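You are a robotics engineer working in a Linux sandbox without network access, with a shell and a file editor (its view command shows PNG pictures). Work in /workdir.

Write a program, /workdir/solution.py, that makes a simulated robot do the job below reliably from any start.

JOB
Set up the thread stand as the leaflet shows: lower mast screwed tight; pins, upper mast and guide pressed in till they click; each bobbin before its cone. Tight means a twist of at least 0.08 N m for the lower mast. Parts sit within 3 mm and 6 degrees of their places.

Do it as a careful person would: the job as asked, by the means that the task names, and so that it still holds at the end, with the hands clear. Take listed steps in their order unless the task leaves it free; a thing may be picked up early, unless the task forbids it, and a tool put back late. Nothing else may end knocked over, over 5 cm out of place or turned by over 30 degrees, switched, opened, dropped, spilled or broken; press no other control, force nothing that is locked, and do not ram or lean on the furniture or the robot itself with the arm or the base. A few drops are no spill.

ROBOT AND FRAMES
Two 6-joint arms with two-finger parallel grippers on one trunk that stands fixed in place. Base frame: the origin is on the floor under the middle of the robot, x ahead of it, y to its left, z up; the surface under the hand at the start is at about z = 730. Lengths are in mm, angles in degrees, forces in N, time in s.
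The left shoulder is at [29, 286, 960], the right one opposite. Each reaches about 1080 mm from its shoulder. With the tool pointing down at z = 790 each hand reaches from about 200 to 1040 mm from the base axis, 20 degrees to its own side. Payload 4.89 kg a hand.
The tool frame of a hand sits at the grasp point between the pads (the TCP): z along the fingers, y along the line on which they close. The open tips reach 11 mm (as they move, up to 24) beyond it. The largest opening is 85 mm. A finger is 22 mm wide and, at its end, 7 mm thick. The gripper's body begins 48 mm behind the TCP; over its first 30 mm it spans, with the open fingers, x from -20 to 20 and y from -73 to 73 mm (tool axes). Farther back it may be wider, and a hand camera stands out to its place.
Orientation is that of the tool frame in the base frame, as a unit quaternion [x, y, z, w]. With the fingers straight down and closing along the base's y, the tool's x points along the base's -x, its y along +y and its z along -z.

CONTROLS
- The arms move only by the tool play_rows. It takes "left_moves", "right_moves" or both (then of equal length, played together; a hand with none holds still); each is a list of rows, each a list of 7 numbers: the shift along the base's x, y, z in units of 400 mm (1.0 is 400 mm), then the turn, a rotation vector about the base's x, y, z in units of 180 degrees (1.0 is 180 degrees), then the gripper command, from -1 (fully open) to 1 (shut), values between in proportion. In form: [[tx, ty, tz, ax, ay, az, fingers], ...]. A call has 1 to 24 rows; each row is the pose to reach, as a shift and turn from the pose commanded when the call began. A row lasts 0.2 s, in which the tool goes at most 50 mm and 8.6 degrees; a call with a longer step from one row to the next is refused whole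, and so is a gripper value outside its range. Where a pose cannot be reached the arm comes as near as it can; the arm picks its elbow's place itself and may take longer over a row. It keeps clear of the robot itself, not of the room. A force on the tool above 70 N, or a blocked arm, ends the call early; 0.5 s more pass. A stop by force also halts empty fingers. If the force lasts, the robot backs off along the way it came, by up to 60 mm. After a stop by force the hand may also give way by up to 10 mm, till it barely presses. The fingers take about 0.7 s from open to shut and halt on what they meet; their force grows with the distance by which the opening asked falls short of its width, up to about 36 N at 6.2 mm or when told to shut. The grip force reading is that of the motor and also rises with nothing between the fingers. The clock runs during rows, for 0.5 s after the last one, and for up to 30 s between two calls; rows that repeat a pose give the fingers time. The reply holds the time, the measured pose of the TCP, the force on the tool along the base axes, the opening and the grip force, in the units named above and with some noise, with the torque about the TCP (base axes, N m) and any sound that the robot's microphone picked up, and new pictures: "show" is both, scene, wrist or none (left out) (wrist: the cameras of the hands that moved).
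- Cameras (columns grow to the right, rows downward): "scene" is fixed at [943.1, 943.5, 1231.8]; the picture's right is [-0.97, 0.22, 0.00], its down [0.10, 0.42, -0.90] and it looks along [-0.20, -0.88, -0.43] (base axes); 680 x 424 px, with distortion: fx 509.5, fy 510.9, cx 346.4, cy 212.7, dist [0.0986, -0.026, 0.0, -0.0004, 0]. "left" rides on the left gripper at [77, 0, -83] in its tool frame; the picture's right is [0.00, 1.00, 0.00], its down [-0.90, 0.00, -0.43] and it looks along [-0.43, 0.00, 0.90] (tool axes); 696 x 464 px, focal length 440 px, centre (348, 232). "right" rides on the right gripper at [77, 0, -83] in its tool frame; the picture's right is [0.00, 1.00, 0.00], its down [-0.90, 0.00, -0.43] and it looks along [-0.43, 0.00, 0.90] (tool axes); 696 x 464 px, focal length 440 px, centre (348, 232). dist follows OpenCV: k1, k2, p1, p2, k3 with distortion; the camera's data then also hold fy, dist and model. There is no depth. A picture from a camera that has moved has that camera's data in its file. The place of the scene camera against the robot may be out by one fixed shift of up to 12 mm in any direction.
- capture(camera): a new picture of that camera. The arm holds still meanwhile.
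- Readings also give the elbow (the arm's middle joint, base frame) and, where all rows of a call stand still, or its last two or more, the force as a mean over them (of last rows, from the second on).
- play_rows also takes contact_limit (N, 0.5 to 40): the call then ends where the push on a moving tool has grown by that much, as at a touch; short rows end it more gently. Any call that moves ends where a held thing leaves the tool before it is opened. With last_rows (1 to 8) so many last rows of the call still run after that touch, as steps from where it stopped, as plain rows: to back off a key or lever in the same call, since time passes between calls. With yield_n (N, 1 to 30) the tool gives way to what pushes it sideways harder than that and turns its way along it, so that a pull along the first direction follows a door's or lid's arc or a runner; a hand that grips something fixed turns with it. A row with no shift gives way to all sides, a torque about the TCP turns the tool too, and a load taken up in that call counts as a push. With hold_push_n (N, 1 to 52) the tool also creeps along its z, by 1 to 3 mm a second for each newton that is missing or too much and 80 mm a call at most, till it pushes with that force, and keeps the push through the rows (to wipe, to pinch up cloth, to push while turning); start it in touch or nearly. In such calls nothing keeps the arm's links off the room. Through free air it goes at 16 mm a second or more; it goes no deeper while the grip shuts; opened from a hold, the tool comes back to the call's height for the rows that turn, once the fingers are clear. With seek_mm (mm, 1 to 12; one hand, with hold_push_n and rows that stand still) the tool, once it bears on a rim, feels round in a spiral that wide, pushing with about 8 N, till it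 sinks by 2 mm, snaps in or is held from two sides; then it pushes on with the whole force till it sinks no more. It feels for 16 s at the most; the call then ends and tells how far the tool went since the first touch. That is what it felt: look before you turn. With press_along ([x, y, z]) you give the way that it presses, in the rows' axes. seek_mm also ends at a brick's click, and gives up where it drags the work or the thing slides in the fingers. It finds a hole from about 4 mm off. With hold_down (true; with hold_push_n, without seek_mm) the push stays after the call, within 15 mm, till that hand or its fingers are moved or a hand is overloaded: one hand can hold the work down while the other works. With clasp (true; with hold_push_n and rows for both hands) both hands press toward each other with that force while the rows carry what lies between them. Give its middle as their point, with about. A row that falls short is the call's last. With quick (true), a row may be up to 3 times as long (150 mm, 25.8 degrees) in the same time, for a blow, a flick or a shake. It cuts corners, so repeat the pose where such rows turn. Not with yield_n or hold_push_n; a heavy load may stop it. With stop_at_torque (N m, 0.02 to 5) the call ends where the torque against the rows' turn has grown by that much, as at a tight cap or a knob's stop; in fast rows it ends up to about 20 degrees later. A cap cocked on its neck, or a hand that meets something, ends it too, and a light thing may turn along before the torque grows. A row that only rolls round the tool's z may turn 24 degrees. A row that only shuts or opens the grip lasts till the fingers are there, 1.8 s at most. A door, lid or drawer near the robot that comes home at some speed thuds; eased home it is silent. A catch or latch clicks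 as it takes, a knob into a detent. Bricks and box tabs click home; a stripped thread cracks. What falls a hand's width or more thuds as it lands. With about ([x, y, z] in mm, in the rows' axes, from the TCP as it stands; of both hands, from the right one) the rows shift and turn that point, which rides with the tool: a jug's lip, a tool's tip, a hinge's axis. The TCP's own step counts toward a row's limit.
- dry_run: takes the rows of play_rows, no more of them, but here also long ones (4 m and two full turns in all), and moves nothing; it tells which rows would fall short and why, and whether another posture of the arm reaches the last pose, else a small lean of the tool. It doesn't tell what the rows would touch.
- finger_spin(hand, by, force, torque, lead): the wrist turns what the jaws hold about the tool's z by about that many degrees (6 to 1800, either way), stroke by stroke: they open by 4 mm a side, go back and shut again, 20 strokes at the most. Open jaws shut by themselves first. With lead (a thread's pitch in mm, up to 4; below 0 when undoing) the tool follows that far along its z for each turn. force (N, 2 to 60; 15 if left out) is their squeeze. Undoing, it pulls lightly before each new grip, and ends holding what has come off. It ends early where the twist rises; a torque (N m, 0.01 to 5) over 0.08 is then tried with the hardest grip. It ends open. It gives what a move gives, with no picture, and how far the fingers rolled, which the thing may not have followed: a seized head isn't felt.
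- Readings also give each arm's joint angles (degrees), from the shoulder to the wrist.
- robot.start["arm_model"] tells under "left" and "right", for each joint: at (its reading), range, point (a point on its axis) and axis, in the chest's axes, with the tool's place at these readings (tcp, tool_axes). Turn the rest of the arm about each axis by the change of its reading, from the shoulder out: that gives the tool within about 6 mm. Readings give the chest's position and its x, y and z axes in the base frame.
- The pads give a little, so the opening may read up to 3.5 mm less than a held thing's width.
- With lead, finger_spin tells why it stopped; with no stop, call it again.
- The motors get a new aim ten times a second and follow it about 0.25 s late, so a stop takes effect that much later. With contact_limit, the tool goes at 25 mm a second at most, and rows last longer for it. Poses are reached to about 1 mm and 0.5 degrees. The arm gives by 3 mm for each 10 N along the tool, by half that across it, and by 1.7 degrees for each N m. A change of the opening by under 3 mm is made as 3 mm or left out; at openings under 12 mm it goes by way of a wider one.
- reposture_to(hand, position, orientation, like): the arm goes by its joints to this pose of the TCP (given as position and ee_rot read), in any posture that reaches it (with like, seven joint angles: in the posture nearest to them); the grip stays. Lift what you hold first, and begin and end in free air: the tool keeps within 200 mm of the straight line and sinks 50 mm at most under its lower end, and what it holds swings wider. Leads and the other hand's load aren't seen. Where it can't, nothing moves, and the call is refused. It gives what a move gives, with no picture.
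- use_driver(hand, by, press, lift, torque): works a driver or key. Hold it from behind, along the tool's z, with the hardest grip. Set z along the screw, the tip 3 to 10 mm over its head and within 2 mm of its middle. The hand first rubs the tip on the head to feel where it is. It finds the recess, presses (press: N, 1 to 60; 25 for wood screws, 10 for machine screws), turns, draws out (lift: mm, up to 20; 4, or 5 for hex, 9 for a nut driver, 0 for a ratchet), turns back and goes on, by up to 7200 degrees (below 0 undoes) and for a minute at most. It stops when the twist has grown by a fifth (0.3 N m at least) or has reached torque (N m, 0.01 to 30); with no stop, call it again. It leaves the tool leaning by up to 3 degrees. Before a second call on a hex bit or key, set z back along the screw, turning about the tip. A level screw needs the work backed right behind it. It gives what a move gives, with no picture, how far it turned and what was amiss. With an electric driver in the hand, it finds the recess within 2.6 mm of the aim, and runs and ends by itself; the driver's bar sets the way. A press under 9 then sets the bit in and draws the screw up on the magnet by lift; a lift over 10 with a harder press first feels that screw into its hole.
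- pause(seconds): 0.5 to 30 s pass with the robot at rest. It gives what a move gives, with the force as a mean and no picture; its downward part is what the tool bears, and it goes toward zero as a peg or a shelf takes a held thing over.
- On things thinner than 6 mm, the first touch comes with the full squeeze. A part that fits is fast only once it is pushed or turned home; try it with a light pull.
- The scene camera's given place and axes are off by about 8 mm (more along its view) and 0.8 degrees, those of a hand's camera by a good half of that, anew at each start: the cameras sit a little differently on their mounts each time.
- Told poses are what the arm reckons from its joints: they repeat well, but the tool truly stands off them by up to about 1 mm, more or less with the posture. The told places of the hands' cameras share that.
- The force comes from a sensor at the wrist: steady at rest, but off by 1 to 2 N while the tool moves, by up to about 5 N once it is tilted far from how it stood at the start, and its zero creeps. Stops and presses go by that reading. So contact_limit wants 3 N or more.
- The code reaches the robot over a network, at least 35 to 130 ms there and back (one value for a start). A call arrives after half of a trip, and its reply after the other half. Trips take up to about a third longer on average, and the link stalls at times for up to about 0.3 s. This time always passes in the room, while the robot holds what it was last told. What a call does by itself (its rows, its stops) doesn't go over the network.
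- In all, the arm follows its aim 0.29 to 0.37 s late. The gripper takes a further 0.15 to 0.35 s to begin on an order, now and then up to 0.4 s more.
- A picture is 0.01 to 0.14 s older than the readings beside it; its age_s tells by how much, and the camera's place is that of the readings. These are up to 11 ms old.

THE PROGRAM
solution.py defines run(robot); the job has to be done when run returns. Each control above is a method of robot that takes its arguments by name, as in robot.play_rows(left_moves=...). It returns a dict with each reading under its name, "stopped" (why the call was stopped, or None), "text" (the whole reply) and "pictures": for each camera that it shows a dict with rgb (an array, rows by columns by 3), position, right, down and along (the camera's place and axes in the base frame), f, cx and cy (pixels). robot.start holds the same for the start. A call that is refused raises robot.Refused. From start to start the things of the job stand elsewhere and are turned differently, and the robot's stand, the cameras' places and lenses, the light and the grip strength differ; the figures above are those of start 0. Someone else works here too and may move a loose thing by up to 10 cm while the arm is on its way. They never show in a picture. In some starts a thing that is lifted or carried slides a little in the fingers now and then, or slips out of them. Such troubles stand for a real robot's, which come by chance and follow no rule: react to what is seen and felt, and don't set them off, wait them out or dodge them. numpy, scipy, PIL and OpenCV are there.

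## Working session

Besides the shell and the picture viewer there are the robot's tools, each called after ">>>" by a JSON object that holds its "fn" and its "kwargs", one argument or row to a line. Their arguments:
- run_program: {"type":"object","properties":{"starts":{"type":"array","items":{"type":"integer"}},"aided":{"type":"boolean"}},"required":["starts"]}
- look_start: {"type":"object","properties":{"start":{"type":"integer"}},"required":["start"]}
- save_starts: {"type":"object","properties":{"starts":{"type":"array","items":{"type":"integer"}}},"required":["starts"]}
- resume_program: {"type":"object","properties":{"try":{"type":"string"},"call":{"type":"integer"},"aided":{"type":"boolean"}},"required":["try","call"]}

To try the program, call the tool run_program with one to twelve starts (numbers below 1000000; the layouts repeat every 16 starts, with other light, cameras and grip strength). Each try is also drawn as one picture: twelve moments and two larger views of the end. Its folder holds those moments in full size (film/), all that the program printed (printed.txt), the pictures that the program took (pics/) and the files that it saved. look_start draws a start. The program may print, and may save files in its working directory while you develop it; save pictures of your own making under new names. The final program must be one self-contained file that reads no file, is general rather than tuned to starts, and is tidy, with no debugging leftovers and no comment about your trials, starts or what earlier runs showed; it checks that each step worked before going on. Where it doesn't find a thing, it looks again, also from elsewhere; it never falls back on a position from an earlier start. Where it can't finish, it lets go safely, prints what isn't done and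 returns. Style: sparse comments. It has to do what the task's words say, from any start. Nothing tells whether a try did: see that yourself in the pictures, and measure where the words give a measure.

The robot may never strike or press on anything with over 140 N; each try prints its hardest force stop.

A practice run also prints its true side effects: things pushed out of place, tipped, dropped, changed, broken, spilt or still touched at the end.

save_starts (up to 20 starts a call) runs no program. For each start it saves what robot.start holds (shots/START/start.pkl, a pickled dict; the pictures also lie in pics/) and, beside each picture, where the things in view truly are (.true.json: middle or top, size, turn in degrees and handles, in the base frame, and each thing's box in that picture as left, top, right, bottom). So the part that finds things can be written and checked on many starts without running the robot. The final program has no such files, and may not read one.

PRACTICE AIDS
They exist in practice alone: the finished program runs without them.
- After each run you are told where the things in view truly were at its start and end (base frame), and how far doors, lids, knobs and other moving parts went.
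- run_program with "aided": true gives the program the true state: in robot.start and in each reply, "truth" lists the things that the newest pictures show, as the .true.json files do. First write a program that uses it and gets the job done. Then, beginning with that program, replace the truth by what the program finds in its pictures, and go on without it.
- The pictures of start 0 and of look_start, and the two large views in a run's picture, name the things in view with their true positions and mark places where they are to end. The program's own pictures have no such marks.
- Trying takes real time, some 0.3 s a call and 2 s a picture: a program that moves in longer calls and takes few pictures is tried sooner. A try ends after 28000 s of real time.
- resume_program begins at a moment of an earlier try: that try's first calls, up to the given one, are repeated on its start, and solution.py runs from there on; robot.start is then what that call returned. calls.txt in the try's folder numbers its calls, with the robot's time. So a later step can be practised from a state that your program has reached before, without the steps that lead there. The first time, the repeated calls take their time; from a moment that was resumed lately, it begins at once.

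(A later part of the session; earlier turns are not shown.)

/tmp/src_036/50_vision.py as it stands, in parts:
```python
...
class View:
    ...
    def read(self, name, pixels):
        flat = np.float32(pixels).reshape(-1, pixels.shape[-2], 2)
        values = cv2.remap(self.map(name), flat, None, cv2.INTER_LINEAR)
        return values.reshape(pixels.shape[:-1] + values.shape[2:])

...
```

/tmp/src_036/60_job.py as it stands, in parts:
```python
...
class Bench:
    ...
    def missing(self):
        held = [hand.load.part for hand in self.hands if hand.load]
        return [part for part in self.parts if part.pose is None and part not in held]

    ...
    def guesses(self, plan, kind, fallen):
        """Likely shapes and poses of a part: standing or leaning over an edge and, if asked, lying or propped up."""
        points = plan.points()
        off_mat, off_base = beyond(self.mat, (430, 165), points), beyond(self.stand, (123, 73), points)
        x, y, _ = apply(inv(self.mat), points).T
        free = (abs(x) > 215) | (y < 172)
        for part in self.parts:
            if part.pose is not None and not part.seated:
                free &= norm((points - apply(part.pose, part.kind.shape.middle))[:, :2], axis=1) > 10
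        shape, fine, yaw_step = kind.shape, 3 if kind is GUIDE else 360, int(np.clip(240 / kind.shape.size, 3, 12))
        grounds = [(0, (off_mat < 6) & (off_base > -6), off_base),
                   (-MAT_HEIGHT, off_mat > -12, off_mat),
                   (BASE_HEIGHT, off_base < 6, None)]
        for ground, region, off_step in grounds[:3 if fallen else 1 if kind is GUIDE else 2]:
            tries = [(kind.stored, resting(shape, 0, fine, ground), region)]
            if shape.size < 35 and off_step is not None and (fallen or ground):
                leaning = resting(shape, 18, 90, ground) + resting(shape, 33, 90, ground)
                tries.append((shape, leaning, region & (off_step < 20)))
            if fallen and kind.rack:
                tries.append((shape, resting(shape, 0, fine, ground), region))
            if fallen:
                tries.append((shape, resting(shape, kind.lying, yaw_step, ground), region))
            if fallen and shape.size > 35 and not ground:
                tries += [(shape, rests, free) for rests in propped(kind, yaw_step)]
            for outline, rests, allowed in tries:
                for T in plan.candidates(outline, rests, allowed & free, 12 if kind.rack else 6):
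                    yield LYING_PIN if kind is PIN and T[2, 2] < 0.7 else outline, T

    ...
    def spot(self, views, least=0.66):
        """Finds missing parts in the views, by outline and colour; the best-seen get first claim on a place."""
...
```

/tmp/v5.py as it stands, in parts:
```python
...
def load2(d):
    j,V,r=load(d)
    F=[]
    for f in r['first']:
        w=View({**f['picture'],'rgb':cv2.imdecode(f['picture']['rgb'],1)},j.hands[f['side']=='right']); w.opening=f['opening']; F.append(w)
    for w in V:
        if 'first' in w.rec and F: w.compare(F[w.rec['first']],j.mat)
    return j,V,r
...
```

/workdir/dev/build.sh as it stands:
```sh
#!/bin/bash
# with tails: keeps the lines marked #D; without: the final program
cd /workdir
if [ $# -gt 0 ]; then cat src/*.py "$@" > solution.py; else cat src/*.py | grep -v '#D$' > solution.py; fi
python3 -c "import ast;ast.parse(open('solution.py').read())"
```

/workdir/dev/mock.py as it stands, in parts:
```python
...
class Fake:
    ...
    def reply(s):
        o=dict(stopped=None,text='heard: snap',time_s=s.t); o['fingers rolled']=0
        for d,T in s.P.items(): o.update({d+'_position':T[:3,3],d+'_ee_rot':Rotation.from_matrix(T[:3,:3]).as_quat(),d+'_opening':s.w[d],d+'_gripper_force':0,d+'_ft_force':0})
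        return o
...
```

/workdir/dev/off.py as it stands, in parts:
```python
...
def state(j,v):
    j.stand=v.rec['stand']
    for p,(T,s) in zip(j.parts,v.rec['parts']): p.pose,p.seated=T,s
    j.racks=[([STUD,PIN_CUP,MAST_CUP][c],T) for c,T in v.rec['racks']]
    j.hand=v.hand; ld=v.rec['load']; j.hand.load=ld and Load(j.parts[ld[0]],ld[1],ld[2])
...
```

```bash
cd /workdir && sed -n 1,330p src/70_job.py
```

```text
# ---------------------------------------------------------------- handling a part

# Where to try for a hole, in a widening spiral; the camera is less sure along the tool's x than across it.
PROBES = [0.55 * np.sqrt(k) * turn(Z, 137.5 * k)[:3, 0] * [1.5, 1, 0] for k in range(16)]


@dataclass
class Rest:
    pose: np.ndarray
    release: np.ndarray     # where the part is let go; a squat one that leans there tips upright
    travel: float = 0
    cost: float = 0


class Handler(Bench):
    """Takes parts up and puts them down."""

    def judge(self, hand, part, place, rise, held=False):
        """Makes a function that tells the cost of each grasp on the part at place; a blocked view adds to it."""
        solids, ground = self.obstacles(hand, part), self.ground()
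        if beyond(self.stand, (123, 73), [place[:3, 3]]) > 0:
            solids += ground[2:]
        if part.kind.brim and not held:
            ground.append(box(-30, 30, -30, 30, 0, part.kind.brim, place))
        body = part.kind.shape.balls_at(place)[::3, :3]
        screens = [(shape, T) for shape, T in self.things(part) if 5 < norm(T[:2, 3] - place[:2, 3]) < 200]

        def costs(grasps):
            cost = stance(hand, part.kind, place, grasps, rise, ground, solids, held)
            for i in np.flatnonzero(np.isfinite(cost)):
                tool = place @ grasps[i]
                cost[i] += 2.5 * np.mean(~in_sight(body, (tool @ shift(z=-STAND_OFF) @ CAMERA)[:3, 3], screens))
                cost[i] += 4 * sum(norm(twist_between(tool, bump) * np.repeat([1, 35], 3)) < 16 for bump in self.bumps)
            return cost
        return costs

    def plan(self, parts, place, travel):
        """The cost of taking one of the parts to place (inf: there is no way), and the best part, hand and grasp for it."""
        best, choice = np.inf, None
        for hand, part in product(sorted(self.hands, key=lambda hand: hand is not self.hand), parts):
            taking, putting = self.judge(hand, part, part.pose, 25), self.judge(hand, part, place, travel)
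            for cost, grasps in grips(part.kind):
                cost += 0 if hand is self.hand else 3
                if cost >= best:
                    break
                total = cost + taking(grasps)
                if total.min() < best:
                    total += putting(grasps) if part.kind is GUIDE else putting(grasps).min()
                if total.min() < best:
                    best, choice = total.min(), (part, hand, grasps[total.argmin()])
        return best, choice

    def grip(self, part, grasp):
        """Takes a last look at the part from close by, then closes the fingers on it."""
        hand, kind = self.hand, part.kind
        hand.fingers = min(hand.fingers, kind.width + SPARE)
        self.travel(part.pose @ grasp @ shift(z=-STAND_OFF))
        hand.set_fingers(kind.width + SPARE)
        view = self.glance(part)
        for nudges in ([0], [-6, 0, 6]):
            starts = [moved(part.pose, by) for by in grid(nudges, nudges, [0])]
            T, support = best_of(self.refit(part, start, [view], (10, 8, 6, 4, 3, 2)) for start in starts)
            if support > 0.7:
                break
        print(" close %.2f" % support, (T[:3, 3] - part.pose[:3, 3]).round(1), round(angle(T[:3, 2], part.pose[:3, 2]), 1), end="")  #D
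        if support < (0.44 if self.missed(kind, T) else 0.52):
            self.miss(part)
            raise Lost("it is not where it was")
        part.pose = T if kind is GUIDE else pose(T[:3, 3], aligned(part.pose, T[:3, 2])[:3, :3])
        goal = part.pose @ grasp
        hand.move(goal @ shift(z=-STAND_OFF + 15))
        hand.feel(goal[:3, 3] - hand.pose[:3, 3], 6, 5)
        if norm(goal[:3, 3] - hand.pose[:3, 3]) > 2.5:
            self.bumps.append(goal)
            hand.back_off()
            raise Lost("the fingers met something on their way to it")
        if kind.rack and part.pose[2, 2] < 0.5:
            # A lying rod is held well only if the fingertips reach right down to the ground; a propped one, just as deep.
            short = kind.width / 2 + 1 - overreach(kind, grasp)
            hand.feel((max(short, 0) if self.level(kind, part.pose) is None else 9) * goal[:3, 2], 4, 1.5)
            hand.relax()
        hand.set_fingers(0)
        print(" grip %.1f/%.1f %.0fN" % (hand.opening, kind.width, hand.reply[hand.side + "_gripper_force"]))  #D
        if not -4.5 < hand.opening - kind.width < 4:
            self.bumps.append(goal)
            if support < 0.75 or hand.opening < kind.width:
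                self.miss(part)
            hand.back_off()
            raise Lost("the fingers didn't close on it")

    def take(self, part, hand, grasp):
        print("plan", part.kind.name, hand.side, "cost 0 tilt %.0f" % np.degrees(np.arcsin(np.clip(-grasp[2, 0], -1, 1))), "tip %.1f" % (grasp @ [0, 0, fingertip(part.kind.width), 1])[2], end="")  #D
        self.use(hand)
        self.grip(part, grasp)
        hand.load = load = Load(part, inv(hand.pose) @ part.pose, hand.opening)
        # Closing, the pads have drawn the part's axis into the plane midway between them.
        middle = load.inside @ shift(z=load.hold)
        load.inside = moved(aligned(middle, middle[:3, 2] * [1, 0, 1]), -middle[1, 3] * Y) @ shift(z=-load.hold)
        up = part.pose[:3, 2] if part.kind.rack and part.pose[2, 2] > 0.9 else Z
        part.pose = None
        if hand.feel(30 * up, 9, 5):
            self.let_go()
            raise Lost("it is stuck")
        self.glance()

    def check_load(self, view):
        """Measures how the part lies in the fingers. Between the pads it may sink, roll and, less likely, swivel."""
        load = self.hand.load
        kind, screens = load.part.kind, self.things()
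        middle, down = apply(load.inside, load.hold * Z), unit(-view.tool[2, :3] * [1, 0, 1])

        def fitted(inside, play, reaches):
            leeway = (play, 0.5, play, 0.4, play, 0.4)
            T, support = fit(kind.shape, view.tool @ inside, [view], leeway, reaches, screens, load.hold, held=True)
            inside = inv(view.tool) @ T
            aside = np.cross(apply(inside, load.hold * Z) - middle, down)[1]
            return inside, support - 0.015 * min(angle(inside[:3, 2], load.inside[:3, 2]) + abs(aside), 16)

        inside, support = fitted(load.inside, 0.6, (4, 3, 2, 2))
        null = support  #D
        sinks, rolls = (range(0, 7, 3), range(-15, 16, 3)) if kind is GUIDE else (range(-3, 22, 3), [0])
        for enough, swivels in ((0.8, (-10, -5, -2, 0, 2, 5, 10)), (0.5, range(-45, 46, 5))):
            if support < enough:
                slides = [shift(*middle + sunk * down) @ turn(Y, swivel) @ shift(*-middle) @ load.inside @ turn(Z, roll)
                          for sunk, swivel, roll in grid(sinks, swivels, rolls)]
                slid = fitted(best_of(fitted(slide, 2, (8, 6, 4, 2)) for slide in slides)[0], 1.5, (4, 3, 2, 2))
                if slid[1] > support + 0.1:
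                    inside, support = slid
        d = twist_between(load.inside @ shift(z=kind.hold), inside @ shift(z=kind.hold)); print(" hand %.2f %.2f" % (null, support), d[:3].round(1), np.degrees(d[4]).round(1), "SLID" * int(null != support), end="")  #D
        if support > 0.35:
            load.inside = inside

    def tool_at(self, place, travel):
        """The best pose of the tool for putting its load at place, or None."""
        hand, load = self.hand, self.hand.load
        grasps = (SPINS[:1] if load.part.kind is GUIDE else SPINS) @ inv(load.inside)
        cost = self.judge(hand, load.part, place, travel, held=True)(grasps)
        cost += abs(posture(hand.side, place @ grasps)[1] - posture(hand.side, hand.pose[None])[1]) / 200
        return place @ grasps[cost.argmin()] if np.isfinite(cost.min()) else None

    def sighting(self, tool, entry):
        """A free pose near tool from which the load doesn't hide the point entry."""
        hand, load = self.hand, self.hand.load
        shifts = grid(*[(-150, -100, -60, -40, -20, 0, 20, 40, 60, 100, 150)] * 2, (0, 25, 50))
        poses = np.array([moved(tool, s) for s in shifts[np.argsort(norm(shifts, axis=1))]])
        gaps = clearance(hand.balls(poses, load=load.balls()), self.ground() + self.obstacles(hand))
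        ring = entry + 7 * SPINS[::3, :3, 0]
        others = [(shape, T) for shape, T in self.things() if norm(T[:2, 3] - entry[:2]) > 5]
        for T in poses[(gaps > min(gaps[0] - 0.5, 10)) & (posture(hand.side, poses)[0] < 0.95)]:
            x, y, z = apply(inv(T @ CAMERA), ring).T
            things = [(load.part.kind.shape, T @ load.inside)] + others
            if np.all((abs(x / z) < 0.6) & (y / z > -0.45) & (y / z < 0.1) & in_sight(ring, (T @ CAMERA)[:3, 3], things)):
                return T
        return tool

    def carry(self, place, travel):
        """Brings the load close above place and measures it there. Returns the view."""
        hand = self.hand
        for _ in range(3):
            tool = self.tool_at(place, travel)
            if tool is None:
                raise Lost("it can't be put there with this grip")
            self.travel(self.sighting(moved(tool, (travel + 10) * Z), place[:3, 3] + travel * Z))
            view = self.glance()
            self.check_load(view)
            if angle(hand.load_pose()[:3, 2], place[:3, 2]) < 3:
                break
        return view

    def thread(self, entry, axes):
        """Sets the load, turned to these axes, on the point entry; if it bears on a rim, lifts it and tries close by."""
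        hand = self.hand
        for k, probe in enumerate(PROBES):
            spot = entry + apply(turn(Z, heading(hand.pose[:3, 1]) - 90), probe)
            (hand.move if k else self.travel)(pose(spot + 6 * Z, axes) @ inv(hand.load.inside))
            hand.feel(-14 * Z, 6, 2, first=(spot - hand.load_pose()[:3, 3]) * [1, 1, 0])
            print("  sunk %.1f" % (entry[2] - hand.load_pose()[2, 3]), (hand.load_pose()[:2, 3] - entry[:2]).round(1), end="")  #D
            if entry[2] - hand.load_pose()[2, 3] > 3.6:
                return
        raise Lost("it doesn't go in")

    def lower(self, place, travel, lean=np.zeros(3), short=0):
        """Slides the load down to place, drawing a leaning post upright. Returns how far above place it stopped."""
        hand = self.hand

        def left():
            return hand.load_pose()[2, 3] - place[2, 3]

        axes = (place if hand.load.part.kind is GUIDE else aligned(hand.load_pose(), place[:3, 2]))[:3, :3]
        if travel:
            self.thread(place[:3, 3] + travel * Z + lean, axes)
        else:
            self.travel(pose(place[:3, 3] + 6 * Z, axes) @ inv(hand.load.inside))
        if norm(lean) > 1.2:
            hand.feel(-lean, 6)
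        if left() > 20:
            hand.feel((8 - left()) * Z, 10, 5)
        if short or not hand.load.part.kind.click:
            hand.push_down(max(left() - short, 0) + 1, 4)
        print("  left %.1f" % left(), hand.reply[hand.side + "_ft_force"], end="")  #D
        return left()

    def square(self, place):
        """Turns the load about its axis until it points the way place does."""
        hand = self.hand
        self.check_load(hand.snap())
        T = hand.load_pose()
        off = wrap(heading(place[:3, 0]) - heading(T[:3, 0]))
        print("  square %.1f" % off, end="")  #D
        if abs(off) > 1:
            hand.move(T @ turn(Z, off) @ inv(T) @ hand.aim)

    def let_go(self):
        self.hand.load.part.pose = self.hand.load_pose()
        self.hand.back_off()

    def clutter(self, but):
        """All that stands on or round the mat."""
        return furniture(self.mat) + solids_of(self.things(but)) + self.ground()[2:]

    def ease(self, points, part):
        """How well the hands would get at the part at each point: worse near other things, far out or off the mat."""
        room = [clearance(np.c_[points + height * Z, np.full(len(points), radius)][:, None], self.clutter(part))
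                for height, radius in ((0, 70), (100, 100))]
        reach = np.min([norm(points - shoulder, axis=1) for shoulder in SHOULDERS.values()], 0)
        off_mat = np.maximum(beyond(self.mat, (400, 135), points), 0)
        return np.minimum(room, 0).sum(0) - 0.4 * np.maximum(reach - 750, 0) - off_mat

    def free_spots(self, part, near):
        points, spots = apply(self.mat, grid(range(-380, 381, 20), range(-120, 121, 20), [0])), []
        for point in points[np.argsort(norm(points - near, axis=1) - 8 * self.ease(points, part))]:
            if len(spots) < 6 and all(norm(point - spot) > 90 for spot in spots + [near]):
                spots.append(point)
        return spots

    def roomy(self, part, rests):
        shape, solids = part.kind.shape, self.clutter(part)
        return [rest for rest in rests if rest.travel or clearance(shape.balls_at(rest.release)[None], solids)[0] > 15]

    def rests(self, part, near):
        """Free places to put a part down for a while: upright ones first, lying ones last."""
        kind, spots = part.kind, self.free_spots(part, near)
        stands = [moved(aligned(self.mat, Z), spot - self.mat[:3, 3]) for spot in spots]
        if kind.rack:
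            filled = [self.rack_at(other.pose) for other in self.parts if other.pose is not None]
            empty = [T for shape, T in self.racks if shape is kind.rack and not any(T is R for R in filled)]
            rests = [Rest(T, T, kind.rack.top) for T in empty]
        else:
            rests = [Rest(T @ spin, T @ spin) for T in stands for spin in SPINS[::6 if kind is GUIDE else 24]]
        if kind.shape.size < 35:
            rim = kind.shape.pieces[0].radii[0]
            on_rim = shift(y=-rim) @ turn(X, 40) @ shift(y=rim)
            rests += [Rest(T, T @ spin @ on_rim, cost=5) for T in stands for spin in SPINS[::6]]
        if kind is not GUIDE:
            lying = [moved(T, spot) for spot in spots[:4] for T in resting(kind.shape, kind.lying, 90, 0)]
            rests += [Rest(T, T, cost=10) for T in lying]
        return self.roomy(part, rests)

    def last_resorts(self):
        """Places to let the load go just as it hangs, once it or the fingers touch. How it then lies has to be seen."""
        hand, part, T = self.hand, self.hand.load.part, self.hand.load_pose()
        balls = hand.balls(hand.pose[None], load=hand.load.balls())[0]
        foot = np.r_[apply(T, part.kind.shape.middle)[:2], np.min(balls[:, 2] - balls[:, 3])]
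        releases = [shift(*spot) @ spin @ moved(T, -foot) for spot in self.free_spots(part, foot) for spin in SPINS[::3]]
        return self.roomy(part, [Rest(None, release) for release in releases])

    def put_down(self, rest):
        part = self.hand.load.part
        self.carry(rest.release, rest.travel)
        self.lower(rest.release, rest.travel, short=0.1)
        self.let_go()
        part.pose = rest.pose

    def get_rid(self):
        """Puts the load down at the first free place that this grip allows without straining the arm."""
        hand = self.hand
        for rest in self.rests(hand.load.part, hand.pose[:3, 3]) + self.last_resorts():
            tool = self.tool_at(rest.release, rest.travel)
            if tool is not None and posture(hand.side, tool[None])[0] < 0.9:
                with suppress(Lost):
                    self.put_down(rest)
                if not hand.load:
                    return
        raise Lost("there is nowhere to put it down")

    def relays(self, part, place):
        """Rests by way of which the part can get to place, each with its cost and how to take the part there."""
        for rest in self.rests(part, (part.pose[:3, 3] + place[:3, 3]) / 2):
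            cost, choice = self.plan([part], rest.release, rest.travel)
            if choice and np.isfinite(onward := self.plan([Part(part.kind, rest.pose)], place, part.kind.travel)[0]):
                yield cost + rest.cost + onward, choice, rest

    def can_take(self, part, without=None):
        """Could the part be lifted at all, were that other part out of the way?"""
        parts, self.parts = self.parts, [other for other in self.parts if other is not without]
        choice = self.plan([part], part.pose, 0)[1]
        self.parts = parts
        return choice is not None

    def set_aside(self, part):
        """Moves the part to a free place. False if there is no way."""
        for rest in self.rests(part, part.pose[:3, 3]) if self.can_take(part) else ():
            if choice := self.plan([part], rest.release, rest.travel)[1]:
                print("  ASIDE", part.kind.name)  #D
                self.take(*choice)
                self.put_down(rest)
                return True
        return False

    def neighbours(self, part):
        """The loose parts that hem this one in, the worst first."""
        def slack(other):
            swollen = part.kind.shape.balls_at(part.pose)[None] + [0, 0, 0, 100]
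            return clearance(swollen, solids_of([(other.kind.shape, other.pose)]))[0] + 100 - 0.7 * other.kind.shape.top

        others = [other for other in self.parts if other.pose is not None and not other.seated and other is not part]
        return sorted((other for other in others if slack(other) < 30), key=slack)

    def free(self, part):
        """Betters the lie of a part that can't be taken to its place: moves it, or what is in the way, or pushes it."""
        near = self.neighbours(part)
        for other in [part] + [other for other in near if self.can_take(part, without=other)]:
            if self.set_aside(other):
                return True
        return self.shove(part) or any(map(self.set_aside, near))

    def outlets(self, part):
        """Level shifts that bring the part unhindered to where the hands get at it better, the best first."""
        solids = furniture(self.mat) + solids_of(self.things(part)) + self.ground()
        shifts = np.vstack([0 * X] + [length * SPINS[:, :3, 0] for length in (35, 70, 110)])
```

```bash
cd /workdir && sed -n 330,600p src/70_job.py
```

```text
        shifts = np.vstack([0 * X] + [length * SPINS[:, :3, 0] for length in (35, 70, 110)])
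        balls = part.kind.shape.balls_at(moved(part.pose, 3 * Z))
        steps = np.c_[shifts, np.zeros(len(shifts))][:, None]
        gaps = np.min([clearance(balls + f * steps, solids) for f in np.linspace(0, 1, 12)], 0)
        worth = self.ease(apply(part.pose, part.kind.shape.middle) + shifts, part) - 0.05 * norm(shifts, axis=1)
        return [shifts[i] for i in np.argsort(-worth) if i and worth[i] > worth[0] - 10 and gaps[i] > min(gaps[0] - 1.5, 0)]

    def shoves(self, part):
        """Ways to push the part along the ground with shut fingers: the hand, its first pose and its shift."""
        shape, ground = part.kind.shape, self.ground()
        balls, own = shape.balls_at(part.pose), solids_of([(shape, part.pose)])
        levels = [z for z in np.min(balls[:, 2] - balls[:, 3]) + np.array([2, 10.5, 18]) if z < balls[:, 2].mean() + 2]
        turns = np.array([shift(z=z + PAD_HALF * np.sin(np.radians(tilt))) @ tool_turn(yaw, tilt) @ shift(z=-fingertip(0))
                          for tilt, z, yaw in grid((0, 15, 30, 45), levels, range(0, 360, 30))])
        for by, along in product(self.outlets(part), (0, 0.4, -0.4, 0.75, -0.75) if shape.size > 35 else (0,)):
            way, point = unit(by), apply(part.pose, shape.middle + along * shape.size * Z) * [1, 1, 0]
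            met = balls[abs(np.cross(balls[:, :3] - point, way)[:, 2]) < PAD_HALF + 3]
            for hand, lead in product(self.hands, (12.5, 19)):
                starts = shift(*point - way * (np.max((point - met[:, :3]) @ way, initial=0) + lead)) @ turns
                # Fingers that lean along the push would ride up on the part and jam it.
                starts = starts[(abs(starts[:, :3, 2] @ way + 0.1) < 0.2) & (clearance(hand.balls(starts, 0), own) > 1.5)]
                solids, push = self.obstacles(hand, part), by + 8 * way
                for share, back in ((0, 0), (1, 0), (0.67, 0), (0.33, 0), (0, 35), (0, STAND_OFF)):
                    if len(starts):
                        poses = shift(*share * push) @ starts @ shift(z=-back)
                        at = hand.balls(poses, 0)
                        clear = (clearance(at, solids) > 2.5) & (clearance(at, ground) > 0.5)
                        starts = starts[clear & (posture(hand.side, poses)[0] < 0.9)]
                if len(starts):
                    yield hand, starts[0], push

    def shove(self, part):
        """Pushes the part some way towards more room, after which it has to be found anew. False if there is no way."""
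        for hand, start, push in islice(self.shoves(part), 1):
            print("  SHOVE", part.kind.name, hand.side, push.round(), round(angle(start[:3, 2], -Z)))  #D
            self.use(hand)
            hand.fingers = 0
            self.travel(start @ shift(z=-STAND_OFF))
            if not hand.feel(STAND_OFF * start[:3, 2], 5, 5):
                hand.feel(push, 5, 4)
                hand.move(moved(hand.pose, -5 * unit(push)))
            part.pose = None
            hand.back_off()
        return part.pose is None

    def fetch(self, parts, place):
        """Takes up one of the parts so that it can go to place, if need be by way of a rest and a new grip."""
        part, travel = parts[0], parts[0].kind.travel
        _, choice = self.plan(parts, place, travel)
        if not choice and self.can_take(part) and (relays := list(islice(self.relays(part, place), 3))):
            _, choice, rest = min(relays, key=lambda relay: relay[0])
            self.take(*choice)
            self.put_down(rest)
            _, choice = self.plan(parts, place, travel)
        if not choice:
            raise Lost("it first had to be freed" if self.free(part) else "there is no way to take it")
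        self.take(*choice)


# ---------------------------------------------------------------- the job

TIGHT = 0.16    # N m
TRIES = 9


class Job(Handler):
    @property
    def done(self):
        return sum(part.seated for part in self.parts)

    @property
    def clicked(self):
        """Has a click been heard in this step?"""
        return any(hand.clicked for hand in self.hands)

    def loose(self, kind):
        return [part for part in self.parts if part.kind is kind and part.pose is not None and not part.seated]

    def locate(self, part, place, views, play=2.4):
        """Where the views show a part near place, given the play of pins and masts, and how well they bear it out."""
        pivot = part.kind.shape.top - 120
        screens = self.screens(part)
        leans, turns = np.arange(-play, play + 0.1, 1.2), (-3, 0, 3) if part.kind is GUIDE else (0,)
        starts = [place @ shift(z=pivot) @ turn(X, a) @ turn(Y, b) @ turn(Z, c) @ shift(z=-pivot)
                  for a, b, c in grid(leans, leans, turns)]
        leeway = (0.3, 0.3, 0.3, 1, 1, 1)
        return best_of(fit(part.kind.shape, T, views, leeway, (6, 4, 3, 2), screens, pivot) for T in starts)

    def shows(self, part, place, views):
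        """Do the views show the part at place? A pin or mast may lean: what is put on it next draws it upright."""
        T, support = self.locate(part, place, views)
        point = np.zeros(3) if part.kind.rack else part.kind.shape.middle
        print(" seat %.2f" % support, (apply(inv(place) @ T, part.kind.shape.top * Z) - part.kind.shape.top * Z).round(1), end="")  #D
        return support > 0.58 and norm(apply(T, point) - apply(place, point)) < 3

    def lean(self, place, view):
        """How far the top of the pin or mast that stands at place is off its axis."""
        posts = [part for part in self.parts
                 if part.seated and part.kind.click and norm(part.pose[:2, 3] - place[:2, 3]) < 5]
        for post in sorted(posts, key=lambda part: -part.pose[2, 3])[:1]:
            T, support = self.locate(post, post.pose, [view])
            top = post.kind.shape.top * Z
            print("  lean %.2f" % support, (apply(T, top) - apply(post.pose, top)).round(1), end="")  #D
            if support > 0.6:
                return (apply(T, top) - apply(post.pose, top)) * [1, 1, 0]
        return np.zeros(3)

    def insert(self, seat):
        """Puts the load in its seat and lets go. True if it is home."""
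        hand, kind = self.hand, self.hand.load.part.kind
        view = self.carry(self.stand @ seat, kind.travel)
        if self.base_in_view(view) > 0.08 and not self.check_stand(view):
            self.find_stand()
            view = self.carry(self.stand @ seat, kind.travel)
        place = self.stand @ seat
        hand.clicked = False
        left = self.lower(place, kind.travel, self.lean(place, view), kind.thread)
        if kind.click and not hand.clicked:
            if kind is GUIDE:
                self.square(place)
            hand.push_down(left, kind.click)
            left = hand.load_pose()[2, 3] - place[2, 3]
            print("  push left %.1f" % left, hand.clicked, hand.reply[hand.side + "_ft_force"], end="")  #D
        if left > kind.thread + 4 and not hand.clicked:
            raise Lost(f"it sticks {left:.0f} mm above its seat")
        self.let_go()
        return hand.clicked or not (kind.click or kind.thread)

    def from_above(self, part, height, opening):
        """The best pose of the tool in the part's frame with the fingers straight down and their tips at this height."""
        tools = SPINS @ shift(z=height) @ FINGERS_DOWN @ shift(z=-fingertip(opening))
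        strain, roll, *_ = posture(self.hand.side, part.pose @ tools)
        gap = clearance(self.hand.balls(part.pose @ tools, opening + SPARE), self.obstacles(self.hand, part))
        return tools[np.argmin(abs(roll) / 100 + strain + np.maximum(15 - gap, 0))]

    def tighten(self, part):
        """Grips the lower mast from straight above and screws it down. True once the twist is there."""
        hand = self.hand
        self.grip(part, self.from_above(part, part.kind.hold - part.kind.depth, part.kind.width))
        hand.play(paced(line(hand.aim, hand.aim @ turn(Z, 120)), 10), hold_push_n=5)
        for _ in range(3):
            reply = hand.note(self.robot.finger_spin(hand=hand.side, by=1800, force=20, torque=TIGHT, lead=1.25))
            print("  spin", reply["fingers rolled"], reply["stopped"], hand.pose[:3, 3].round(1))  #D
            if reply["stopped"]:
                break
        hand.set_fingers(part.kind.width + SPARE)
        hand.back_off()
        return "torque" in (reply["stopped"] or "")

    def press(self, part):
        """Presses on the part's top with a shut finger's tip. True once it clicks."""
        hand = self.hand
        tool = part.pose @ self.from_above(part, part.kind.shape.top + 12, 0) @ shift(y=3)
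        hand.set_fingers(0)
        self.travel(tool)
        hand.clicked = False
        for force in (28, 38):
            if not hand.clicked:
                hand.push_down(hand.pose[2, 3] - tool[2, 3] + 12, force)
                print("  PRESS", force, hand.clicked, hand.reply[hand.side + "_ft_force"], (hand.pose[2, 3] - tool[2, 3]).round(1), end="")  #D
        hand.back_off()
        return hand.clicked

    def do_step(self, kind, seat):
        """One try at a step, going on from wherever the last one ended."""
        part = next((part for part in self.loose(kind) if part.is_at(self.stand @ seat)), None)
        home = self.clicked if kind.click else not kind.thread
        if part is None:
            if not (self.hand.load or self.loose(kind)):
                raise Lost("it is nowhere in sight")
            if not self.hand.load:
                in_the_way = [part for part in self.loose(kind) if beyond(self.stand, (123, 73), [part.pose[:3, 3]]) < 0]
                self.fetch(in_the_way or self.loose(kind), self.stand @ seat)
            part = self.hand.load.part
            home = self.insert(seat)
        part.pose = place = self.stand @ seat
        if not home:
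            part.pose = moved(place, kind.thread * Z)
            home = self.tighten(part) if kind.thread else self.press(part)
            part.pose = place
        if not (self.shows(part, place, [self.glance(part)]) or self.shows(part, place, self.look_at(kind, place))):
            part.pose = None
            raise Lost("it is not seen in its seat")
        if not home:
            raise Lost("it isn't tight" if kind.thread else "it hasn't clicked")
        part.seated = True
        for hand in self.hands:
            hand.clicked = False
        print("  OK t %.0f" % self.hand.reply["time_s"])  #D

    def look_at(self, kind, place):
        front, point = heading(self.stand[:3, 1]), apply(place, kind.shape.middle)
        return [view for yaw in (-50, 50) for view in self.look(point, 260, yaw=front + yaw, tilt=10)]

    def recover(self, kind, seat, regrip):
        """After a mishap: lifts the load clear and puts it down if it needs a new grip, or looks for what is missing."""
        hand, place = self.hand, self.stand @ seat
        point = hand.pose[:3, 3] * [1, 1, 0] + self.mat[2, 3] * Z
        at_seat = norm(point[:2] - place[:2, 3]) < 40
        hand.relax()
        if hand.load:
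            hand.feel(max(place[2, 3] + kind.travel + 10 - hand.load_pose()[2, 3] if at_seat else 0, 10) * Z, 12, 5)
            if regrip or hand.load.part.kind is not kind or self.tool_at(place, kind.travel) is None:
                self.get_rid()
                if self.missing():
                    self.search(hand.pose[:3, 3])
            return
        hand.set_fingers(max(hand.opening, kind.width + SPARE))
        for part in [part for part in self.missing() if part.kind is kind and at_seat][:1]:
            views = self.look_at(kind, place)
            T, support = best_of(self.locate(part, moved(place, rise * Z), views, 4.8) for rise in (0, 4, 8))
            print("  AT SEAT %.2f" % support, (T[:3, 3] - place[:3, 3]).round(1), round(angle(T[:3, 2], Z), 1))  #D
            if support > 0.58:
                part.pose = place if self.clicked else T
                return
        self.search(point)

    def assemble(self):
        """Takes the steps in their order, each only once the one before it has worked."""
        for kind, seat in STEPS[self.done:]:
            for attempt in range(TRIES):
                try:
                    if attempt:
                        self.recover(kind, shift(*seat), regrip=attempt % 3 == 0)
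                    elif self.missing():
                        self.search(self.misses[-1] if self.misses else None)
                    self.do_step(kind, shift(*seat))
                    break
                except Lost as trouble:
                    print(f"{kind.name}: {trouble}")
            else:
                raise Lost(f"the {kind.name} could not be fitted")

    def withdraw(self):
        """Puts down whatever is held and takes the hand away."""
        if self.hand.load:
            self.hand.relax()
            self.hand.feel(20 * Z, 12, 5)
            self.get_rid()
        elif self.hand.fingers < 1 < self.hand.opening:
            self.hand.back_off()
        self.park(self.hand)


def retried(action, tries):
    for _ in range(tries - 1):
        try:
            return action()
        except Lost as trouble:
            print(f"Trying again: {trouble}")
    return action()


def run(robot):
    job = Job(robot)
    try:
        retried(job.get_bearings, 2)
        job.assemble()
    except Exception as trouble:
        print(f"Stopped: {trouble}. Not done:", ", ".join(kind.name for kind, _ in STEPS[job.done:]))
    try:
        retried(job.withdraw, 3)
    except Lost as trouble:
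        print(f"The hand could not be withdrawn: {trouble}")
```

```bash
cd /workdir && sed -i 's/allowed & free, 12 if kind.rack else 6)/allowed \& free, 12 if kind.rack or fallen else 6)/' src/60_job.py && grep -n "12 if kind.rack" src/60_job.py && cat dev/off.py && cat dev/det.py && cat dev/mock.py | head -60
```

```text
238:                for T in plan.candidates(outline, rests, allowed & free, 12 if kind.rack or fallen else 6):
import sys,glob,pickle,json,os,time
sys.path.insert(0,'/workdir/dev')
from mont import mont
exec(compile(''.join(open(f).read() for f in sorted(glob.glob('/workdir/src/*.py'))),'sol','exec'))
np.set_printoptions(precision=2,suppress=True,linewidth=170)
class Rb: pass
def load(d):
    r=pickle.load(open(d+'/rec.pkl','rb')); rb=Rb(); rb.start=r['start']; j=Job(rb); j.mat=r['mat']; j.stand=r['stand']; H={h.side:h for h in j.hands}
    for h in j.hands: h.mount=r['mounts'][h.side]
    V=[]
    for v in r['views']:
        H[v['side']].opening=v['opening']; w=View(v['picture'],H[v['side']]); w.rec=v; V.append(w)
    for w in V:
        if 'first' in w.rec and not r.get('first'): w.compare(V[w.rec['first']],j.mat)
    last=[o for n,k,o in r['log'] if 'left_position' in o][-1]
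    for h in j.hands: h.note(last)
    return j,V,r
def desc(T,side='left'):
    s,ro,*_=posture(side,T[None]); return f"{T[:3,3].round()} yaw {heading(-T[:3,0]):.0f} tilt {np.degrees(np.arcsin(-T[2,0])):.0f} strain {s[0]:.2f} roll {ro[0]:.0f}"
def draw(view,shape,T,im=None,col=(0,0,255),k=1):
    if im is None: im=cv2.resize(view.picture['rgb'][...,::-1],None,fx=k,fy=k,interpolation=cv2.INTER_CUBIC)
    p,_=shape.outline(apply(inv(T),view.camera[:3,3])); px=(view.project(apply(T,p))+.5)*k-.5
    for x,y in px: cv2.circle(im,(int(round(x)),int(round(y))),1 if k>1 else 0,col,-1)
    return im
def crop(view,point,half=40,k=4,shapes=()):
    im=cv2.resize(view.picture['rgb'][...,::-1],None,fx=k,fy=k,interpolation=cv2.INTER_CUBIC)
    for s,T,c in shapes: draw(view,s,T,im,c,k)
    c=(view.project(np.array(point,float))+.5)*k
    return cv2.getRectSubPix(im,(2*half*k,2*half*k),(float(c[0]),float(c[1])))
def recal(j,V):
    h=V[0].hand
    j.stand,_=fit(BASE_GILDING,j.stand,V,(10,10,5,.05,.05,2),(4,3,2,2),hand=h)
    j.mat=j.stand@shift(0,25,-16)
def truth(start):
    d='/workdir/shots/%d/pics/'%(start%16); seen={}
    for c in ('scene','left','right'):
        for t in json.load(open(d+'000_%s.true.json'%c))['things']: seen[(t['name'],*t['centre'])]=t
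    return list(seen.values())
RECS=[d for d in sorted(glob.glob('/workdir/runs/010*'))+sorted(glob.glob('/workdir/runs/008*')) if '47' not in d]
def num(d): return int(d.split('start')[-1])
def ladder(v,T,r,zs,point,half=39,k=8,rings=()):
    im=cv2.resize(v.picture['rgb'][...,::-1],None,fx=k,fy=k,interpolation=cv2.INTER_CUBIC)
    eye=apply(inv(T),v.camera[:3,3]); near=unit(eye*[1,1,0])
    for z in zs:
        x,y=(v.project(apply(T,z*Z+r*near))+.5)*k-.5
        cv2.circle(im,(int(x),int(y)),2,(0,0,255),-1); cv2.putText(im,str(z),(int(x)+8,int(y)+4),0,.4,(0,255,0),1)
    for rr,z in rings:
        for x,y in (v.project(apply(T,z*Z+rr*SPINS[:,:3,0]))+.5)*k-.5: cv2.circle(im,(int(x),int(y)),1,(255,255,0),-1)
    c=(v.project(np.array(point,float))+.5)*k
    return cv2.getRectSubPix(im,(2*half*k,2*half*k),(float(c[0]),float(c[1])))
def state(j,v):
    j.stand=v.rec['stand']
    for p,(T,s) in zip(j.parts,v.rec['parts']): p.pose,p.seated=T,s
    j.racks=[([STUD,PIN_CUP,MAST_CUP][c],T) for c,T in v.rec['racks']]
    j.hand=v.hand; ld=v.rec['load']; j.hand.load=ld and Load(j.parts[ld[0]],ld[1],ld[2])
def sheet(name,ims,cols):
    ims=ims+[np.zeros_like(ims[0])]*(-len(ims)%cols)
    cv2.imwrite('/workdir/pics/'+name,np.vstack([np.hstack(ims[i:i+cols]) for i in range(0,len(ims),cols)]))
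exec(open('/workdir/dev/sets.py').read())
"""detection against the true places"""
k,n=map(int,sys.argv[1:3])
for name in list(SETS)[k::n]:
    j,V,true=get(name); j.hand.reply['time_s']=0
    if true is None: continue
    t=time.time(); j.spot(V); out=[]
    if true:
        tr=truth(num(name)); b=[t for t in tr if 'base' in t['name']][0]; off=np.r_[b['centre'][:2],754.7]-j.stand[:3,3]
        for p in j.parts:
            if p.pose is not None:
                key={'pin':'spool pin','cap':'spool cap','lower mast':'lower','upper mast':'upper'}.get(p.kind.name) or p.kind.name.replace(' cone',' thread cone').replace(' bobbin',' wound bobbin')
                c=apply(p.pose,p.kind.shape.top/2*Z)+off
                d=[np.array(t['centre'])-c for t in tr if key in t['name']]
                if d and p.kind is not GUIDE:
                    d=min(d,key=norm)
                    if norm(d)>2.2: out.append('%s %s %.0f'%(p.kind.name,d.round(1),angle(p.pose[:3,2],Z)))
    print(name,'%.0fs'%(time.time()-t),[p.kind.name for p in j.missing()],out,flush=True)
import resource; print(resource.getrusage(0).ru_maxrss/1024)
"""kinematic dry run of the planning: mock.py layout..."""
exec(open('/workdir/dev/off.py').read())
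import io,contextlib,re
L=pickle.load(open('/workdir/dev/layouts.pkl','rb'))
class Fake:
    class Refused(Exception): pass
    def __init__(s,start):
        s.start=start; s.t=0; s.P={d:pose(start[d+'_position'],Rotation.from_quat(start[d+'_ee_rot']).as_matrix()) for d in SHOULDERS}; s.w={d:85 for d in SHOULDERS}; s.width=0
    def reply(s):
        o=dict(stopped=None,text='heard: snap',time_s=s.t); o['fingers rolled']=0
        for d,T in s.P.items(): o.update({d+'_position':T[:3,3],d+'_ee_rot':Rotation.from_matrix(T[:3,:3]).as_quat(),d+'_opening':s.w[d],d+'_gripper_force':0,d+'_ft_force':0})
        return o
    def play_rows(s,**k):
        for d in SHOULDERS:
            if rows:=k.get(d+'_moves'):
                R=np.array(rows); s.P[d]=twisted(s.P[d],R[-1,:6]*np.repeat([400,np.pi],3)); w=(1-R[-1,6])/2*85; s.w[d]=w if w else s.width
                st=np.diff(np.vstack([np.zeros(3),R[:,:3]*400]),axis=0); assert norm(st,axis=1).max()<50
                s.t+=.6+(np.maximum(norm(st,axis=1)/25,.2).sum() if 'contact_limit' in k else .2*len(rows))
        return s.reply()
    def finger_spin(s,**k): s.t+=100; return {**s.reply(),'stopped':'torque'}
Hand.snap=lambda h:None
Job.refit=lambda j,p,T,*a:(setattr(j.robot,'width',p.kind.width),(T,1))[1]
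Job.check_load=lambda j,v:None
Job.base_in_view=Job.check_stand=Job.shows=lambda *a:True
Job.lean=lambda *a:np.zeros(3)
Job.calibrate=lambda j,v:setattr(j.hand,'calibrated',True)
_feel=Hand.feel
def _feel2(h,by,force,*a,**k):
    if force==4 and abs(norm(by)-9)<1e-6:
        f=np.linspace(0,1,19); g=clearance(h.balls(np.array([moved(h.aim,x*by) for x in f])),h.job.ground()); by=by*f[max(np.sum(g>0)-1,0)]
    return _feel(h,by,force,*a,**k)
Hand.feel=_feel2
TRIES=2
Job.search=Job.review=Job.find_stand=lambda *a:None
def make(n):
    l=L[n]; j=Job(Fake(pickle.load(open('/workdir/shots/%d/start.pkl'%n,'rb')))); j.mat,j.stand=l['mat'],l['stand']; j.racks=[([STUD,PIN_CUP,MAST_CUP][c],T) for c,T in l['racks']]
    for p,T in zip(j.parts,l['parts']): p.pose=T
    for h in j.hands: h.job=j
    return j
if __name__=='__main__':
  for n in map(int,sys.argv[1:]):
    j=make(n); o=io.StringIO(); t=time.process_time()
    with contextlib.redirect_stdout(o):
        try: j.use(j.hands[0]); j.assemble(); j.withdraw()
        except Lost as e: print('FAILED:',e)
    o=o.getvalue()
    print(n,'t%.0f cpu%.0f'%(j.robot.t,time.process_time()-t),' '.join(a[0]+b+('!%s'%c if float(c)>4 else '') for a,c,b in re.findall(r'(left|right) cost (\S+) tilt (\S+)',o)),sorted(set(re.findall(r'[a-zA-Z ]+: .*',o))))
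```

```bash
cd /workdir && export OMP_NUM_THREADS=1 && cat > /tmp/v6.py <<'EOF'
exec(open('/tmp/v5.py').read().split("if __name__")[0])
for d in sys.argv[1:]:
  j,V,r=load2('runs/'+d)
  for sp in r['spots']:
    if sp['view']<20: continue
    v=V[sp['view']-1]; state(j,v); j.hand.load=None; j.hand.reply['time_s']=100
    for p,(T,s) in zip(j.parts,sp['parts']): p.pose,p.seated=T,s
    views=V[sp['view']-sp['n']:sp['view']]
    t=time.process_time()
    print(d,sp['view'],sp['n'],[p.kind.name for p in j.missing()],flush=True)
    j.spot(views,sp.get('least',0.66)); print('   cpu %.0f'%(time.process_time()-t),flush=True)
EOF
cat dev/rec.py | head -50; (timeout 500 python3 /tmp/v6.py 040_start124 039_start121 > /tmp/v6a.txt 2>&1 &  timeout 500 python3 /tmp/v6.py 039_start123 039_start122 > /tmp/v6b.txt 2>&1; wait); cat /tmp/v6a.txt /tmp/v6b.txt
```

```text
# ---- dev tail: records calls
import pickle as _pk, time as _time
np.set_printoptions(suppress=True)
class _Rec:
    def __init__(s,r): s._r=r; s.start=r.start; s.Refused=r.Refused; s.log=[]
    def __getattr__(s,n):
        f=getattr(s._r,n)
        def g(**k):
            out=f(**k); s.log.append((n,k,out))
            for l in out.get('text','').splitlines():
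                if l.startswith('heard') and 'snap' not in l: print('  !!',len(s.log),l)
            st=out.get('stopped')
            if st and 'as much as was asked' not in st and 'bears again' not in st and n!='finger_spin': print('  !!',len(s.log),st[:200])
            return out
        return g
_run=run
_snap=Hand.snap
_VIEWS=[]
def _snap2(self):
    before=self.pose; v=_snap(self); j=_JOB[0]
    _VIEWS.append(dict(call=len(self.robot.log),side=self.side,picture=v.picture,opening=v.opening,aim=before,truth=self.robot.log[-1][2].get('truth'),stand=j.stand,
        parts=[(p.pose,p.seated) for p in j.parts],racks=[([STUD,PIN_CUP,MAST_CUP].index(s),T) for s,T in j.racks],load=self.load and (j.parts.index(self.load.part),self.load.inside,self.load.width)))
    if j.hand.calibrated: print(' [v%d c%d]'%(len(_VIEWS)-1,len(self.robot.log)),end='')
    return v
Hand.snap=_snap2
_JOB=[]
_cmp=View.compare
def _cmp2(v,first,plane): _VIEWS[-1]['first']=_JOB[0].first_views.index(first); return _cmp(v,first,plane)
View.compare=_cmp2
_spot=Job.spot
def _spot2(j,views,least=0.66):
    j.debug=[]; miss=j.missing(); _SPOTS.append(dict(view=len(_VIEWS),n=len(views),least=least,parts=[(p.pose,p.seated) for p in j.parts],misses=list(j.misses),stand=j.stand)); _spot(j,views,least)
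    for name,s,n,T in sorted(j.debug,key=lambda d:-d[2])[:2]: print('   lying',name,'%.2f new %.2f'%(s,n),apply(inv(j.mat),T[:3,3]).round(),round(angle(T[:3,2],Z)))
    tr={(t['name'],*t['centre']):t for v in _VIEWS[-len(views):] for t in v['truth'] or []} if views and j.hand.reply['time_s']>100 else {}
    for p in miss:
        if p.pose is not None and tr:
            c=apply(p.pose,p.kind.shape.top/2*Z); t=min(tr.values(),key=lambda t:norm(t['centre']-c)); print('   TRUTH',t['name'],(t['centre']-c).round(1),t.get('tilt'))
Job.spot=_spot2
_SPOTS=[]
_init=Job.__init__
def _init2(self,r): _JOB.append(self); _init(self,r)
Job.__init__=_init2
_STATES=[]
_FIRST=[]
_do=Job.do_step
def _do2(j,kind,seat):
    if not _STATES or sum(s for _,s in _STATES[-1]["parts"])<j.done:
        _STATES.append(dict(call=len(j.robot.log),side=j.hand.side,stand=j.stand,parts=[(p.pose,p.seated) for p in j.parts],racks=[([STUD,PIN_CUP,MAST_CUP].index(s),T) for s,T in j.racks],mat=j.mat,
040_start124 20 3 ['cap']
   cpu 3
040_start124 34 17 ['cap']
   cpu 13
040_start124 42 25 ['cap']
   cpu 16
040_start124 50 33 ['cap']
  spot cap 0.61 [ 114. -127.   10.] 109
   cpu 18
040_start124 53 3 ['cap']
   cpu 3
040_start124 67 17 ['cap']
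  spot cap 0.89 [ 114. -127.   10.] 109
   cpu 9
040_start124 70 3 ['cap']
   cpu 3
040_start124 84 17 ['cap']
  spot cap 0.91 [ 129. -124.   11.] 109
   cpu 8
039_start121 33 3 ['pin']
   cpu 9
039_start121 47 17 ['pin']
  spot pin 0.94 [-250.   27.    4.] 90
   cpu 15
039_start121 67 3 ['cone holder']
  spot cone holder 0.86 [-242.  -37.   17.] 0
   cpu 1
039_start121 98 3 ['cap']
   cpu 4
039_start121 112 17 ['cap']
  spot cap 0.76 [ 3. 95. 10.] 109
   cpu 10
039_start121 115 3 ['cap']
   cpu 3
039_start121 129 17 ['cap']
  spot cap 0.89 [ 12. 101.  10.] 109
   cpu 10
039_start121 132 3 ['cap']
   cpu 3
039_start121 146 17 ['cap']
  spot cap 0.9 [ 16. 104.  10.] 109
   cpu 13
039_start121 149 3 ['cap']
   cpu 3
039_start121 163 17 ['cap']
  spot cap 0.89 [ 20. 108.  10.] 109
   cpu 11
039_start121 166 3 ['cap']
   cpu 3
039_start121 180 17 ['cap']
  spot cap 0.9 [ 24. 111.  11.] 109
   cpu 13
039_start123 28 3 ['pin', 'red bobbin']
  spot red bobbin 0.92 [-152.   73.    6.] 0
   cpu 9
039_start123 42 17 ['pin']
  spot pin 0.89 [-130.   55.    4.] 90
   cpu 14
039_start123 52 3 []
   cpu 0
039_start123 59 3 ['cone holder']
  spot cone holder 0.83 [-172.  -43.   17.] 0
   cpu 1
039_start123 72 3 ['cone holder']
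  spot cone holder 0.85 [-170.   33.   19.] 109
   cpu 3
039_start123 108 3 ['red bobbin']
  spot red bobbin 0.92 [-152.   73.    6.] 0
   cpu 0
039_start122 37 3 ['pin']
  spot pin 0.71 [-141.   34.   70.] 0
   cpu 8
039_start122 76 3 ['cap']
   cpu 3
039_start122 90 17 ['cap']
  spot cap 0.87 [  62. -193.    2.] 109
   cpu 8
039_start122 104 3 ['teal bobbin']
  spot teal bobbin 0.86 [-12. 103.   6.] 0
   cpu 1
```

```bash
cd /workdir && grep -n "spot\|TRUTH\|: it\|!!" runs/039_start122/printed.txt | cut -c1-220 | head -30
```

```text
7: [v16 c42] [v17 c44] [v18 c46]  spot lower mast 0.82 [114.  68.  23.] 0
19:  !! 112 heard: thud
21: [v34 c116] [v35 c118] [v36 c120]  spot pin 0.71 [-141.   34.   70.] 0
24:   TRUTH spool pin [-0.8 -1.1  0.3] 0
47: [v76 c281] [v77 c283] [v78 c285] [v79 c287] [v80 c289] [v81 c291] [v82 c293] [v83 c295] [v84 c297] [v85 c299] [v86 c301] [v87 c303] [v88 c305] [v89 c307]  spot cap 0.87 [  62. -193.    2.] 109
49:   TRUTH spool cap [-0.5 -0.5  0.5] 107
56: [v101 c357] [v102 c359] [v103 c361]  spot teal bobbin 0.77 [-12. 103.   6.] 0
57:   TRUTH teal wound bobbin [-0.7 -0.1  0.7] 0
```

```bash
cd /workdir && export OMP_NUM_THREADS=1 && (timeout 450 python3 dev/det.py 0 2 > /tmp/d0.txt 2>&1 & timeout 450 python3 dev/det.py 1 2 > /tmp/d1.txt 2>&1; wait); cat /tmp/d0.txt /tmp/d1.txt | cut -c1-200; dev/build.sh; grep -n "print(\|#D\|debug" solution.py; wc -l solution.py
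```

```text
  spot cream cone 0.68 [-280. -116.   59.] 0
010_start32 40s [] []
010_start35 18s [] []
010_start38 12s [] []
  spot cream cone 0.72 [-294.   37.   59.] 0
010_start42 37s [] []
010_start44 31s [] []
  spot cream cone 0.72 [ -43. -158.   59.] 0
015_start1 35s [] []
017_start49 27s [] []
018_start56 12s [] []
021_start29 31s [] []
026_start64 12s [] []
026_start69 12s [] []
026_start74 13s [] []
634.7421875
010_start34 13s [] []
010_start37 12s [] []
010_start40 14s [] []
010_start43 27s [] []
011_start0 12s [] []
016_start13 28s [] []
018_start54 28s [] []
021_start20 16s [] ['red cone [ 2.2 -3.7 -0.7] 0']
021_start31 45s [] []
026_start66 14s [] []
  spot cream bobbin 0.72 [97. 81.  5.] 0
026_start72 53s [] []
638.25
1794:                    print(f"{kind.name}: {trouble}")
1814:            print(f"Trying again: {trouble}")
1824:        print(f"Stopped: {trouble}. Not done:", ", ".join(kind.name for kind, _ in STEPS[job.done:]))
1828:        print(f"The hand could not be withdrawn: {trouble}")
1828 solution.py
```

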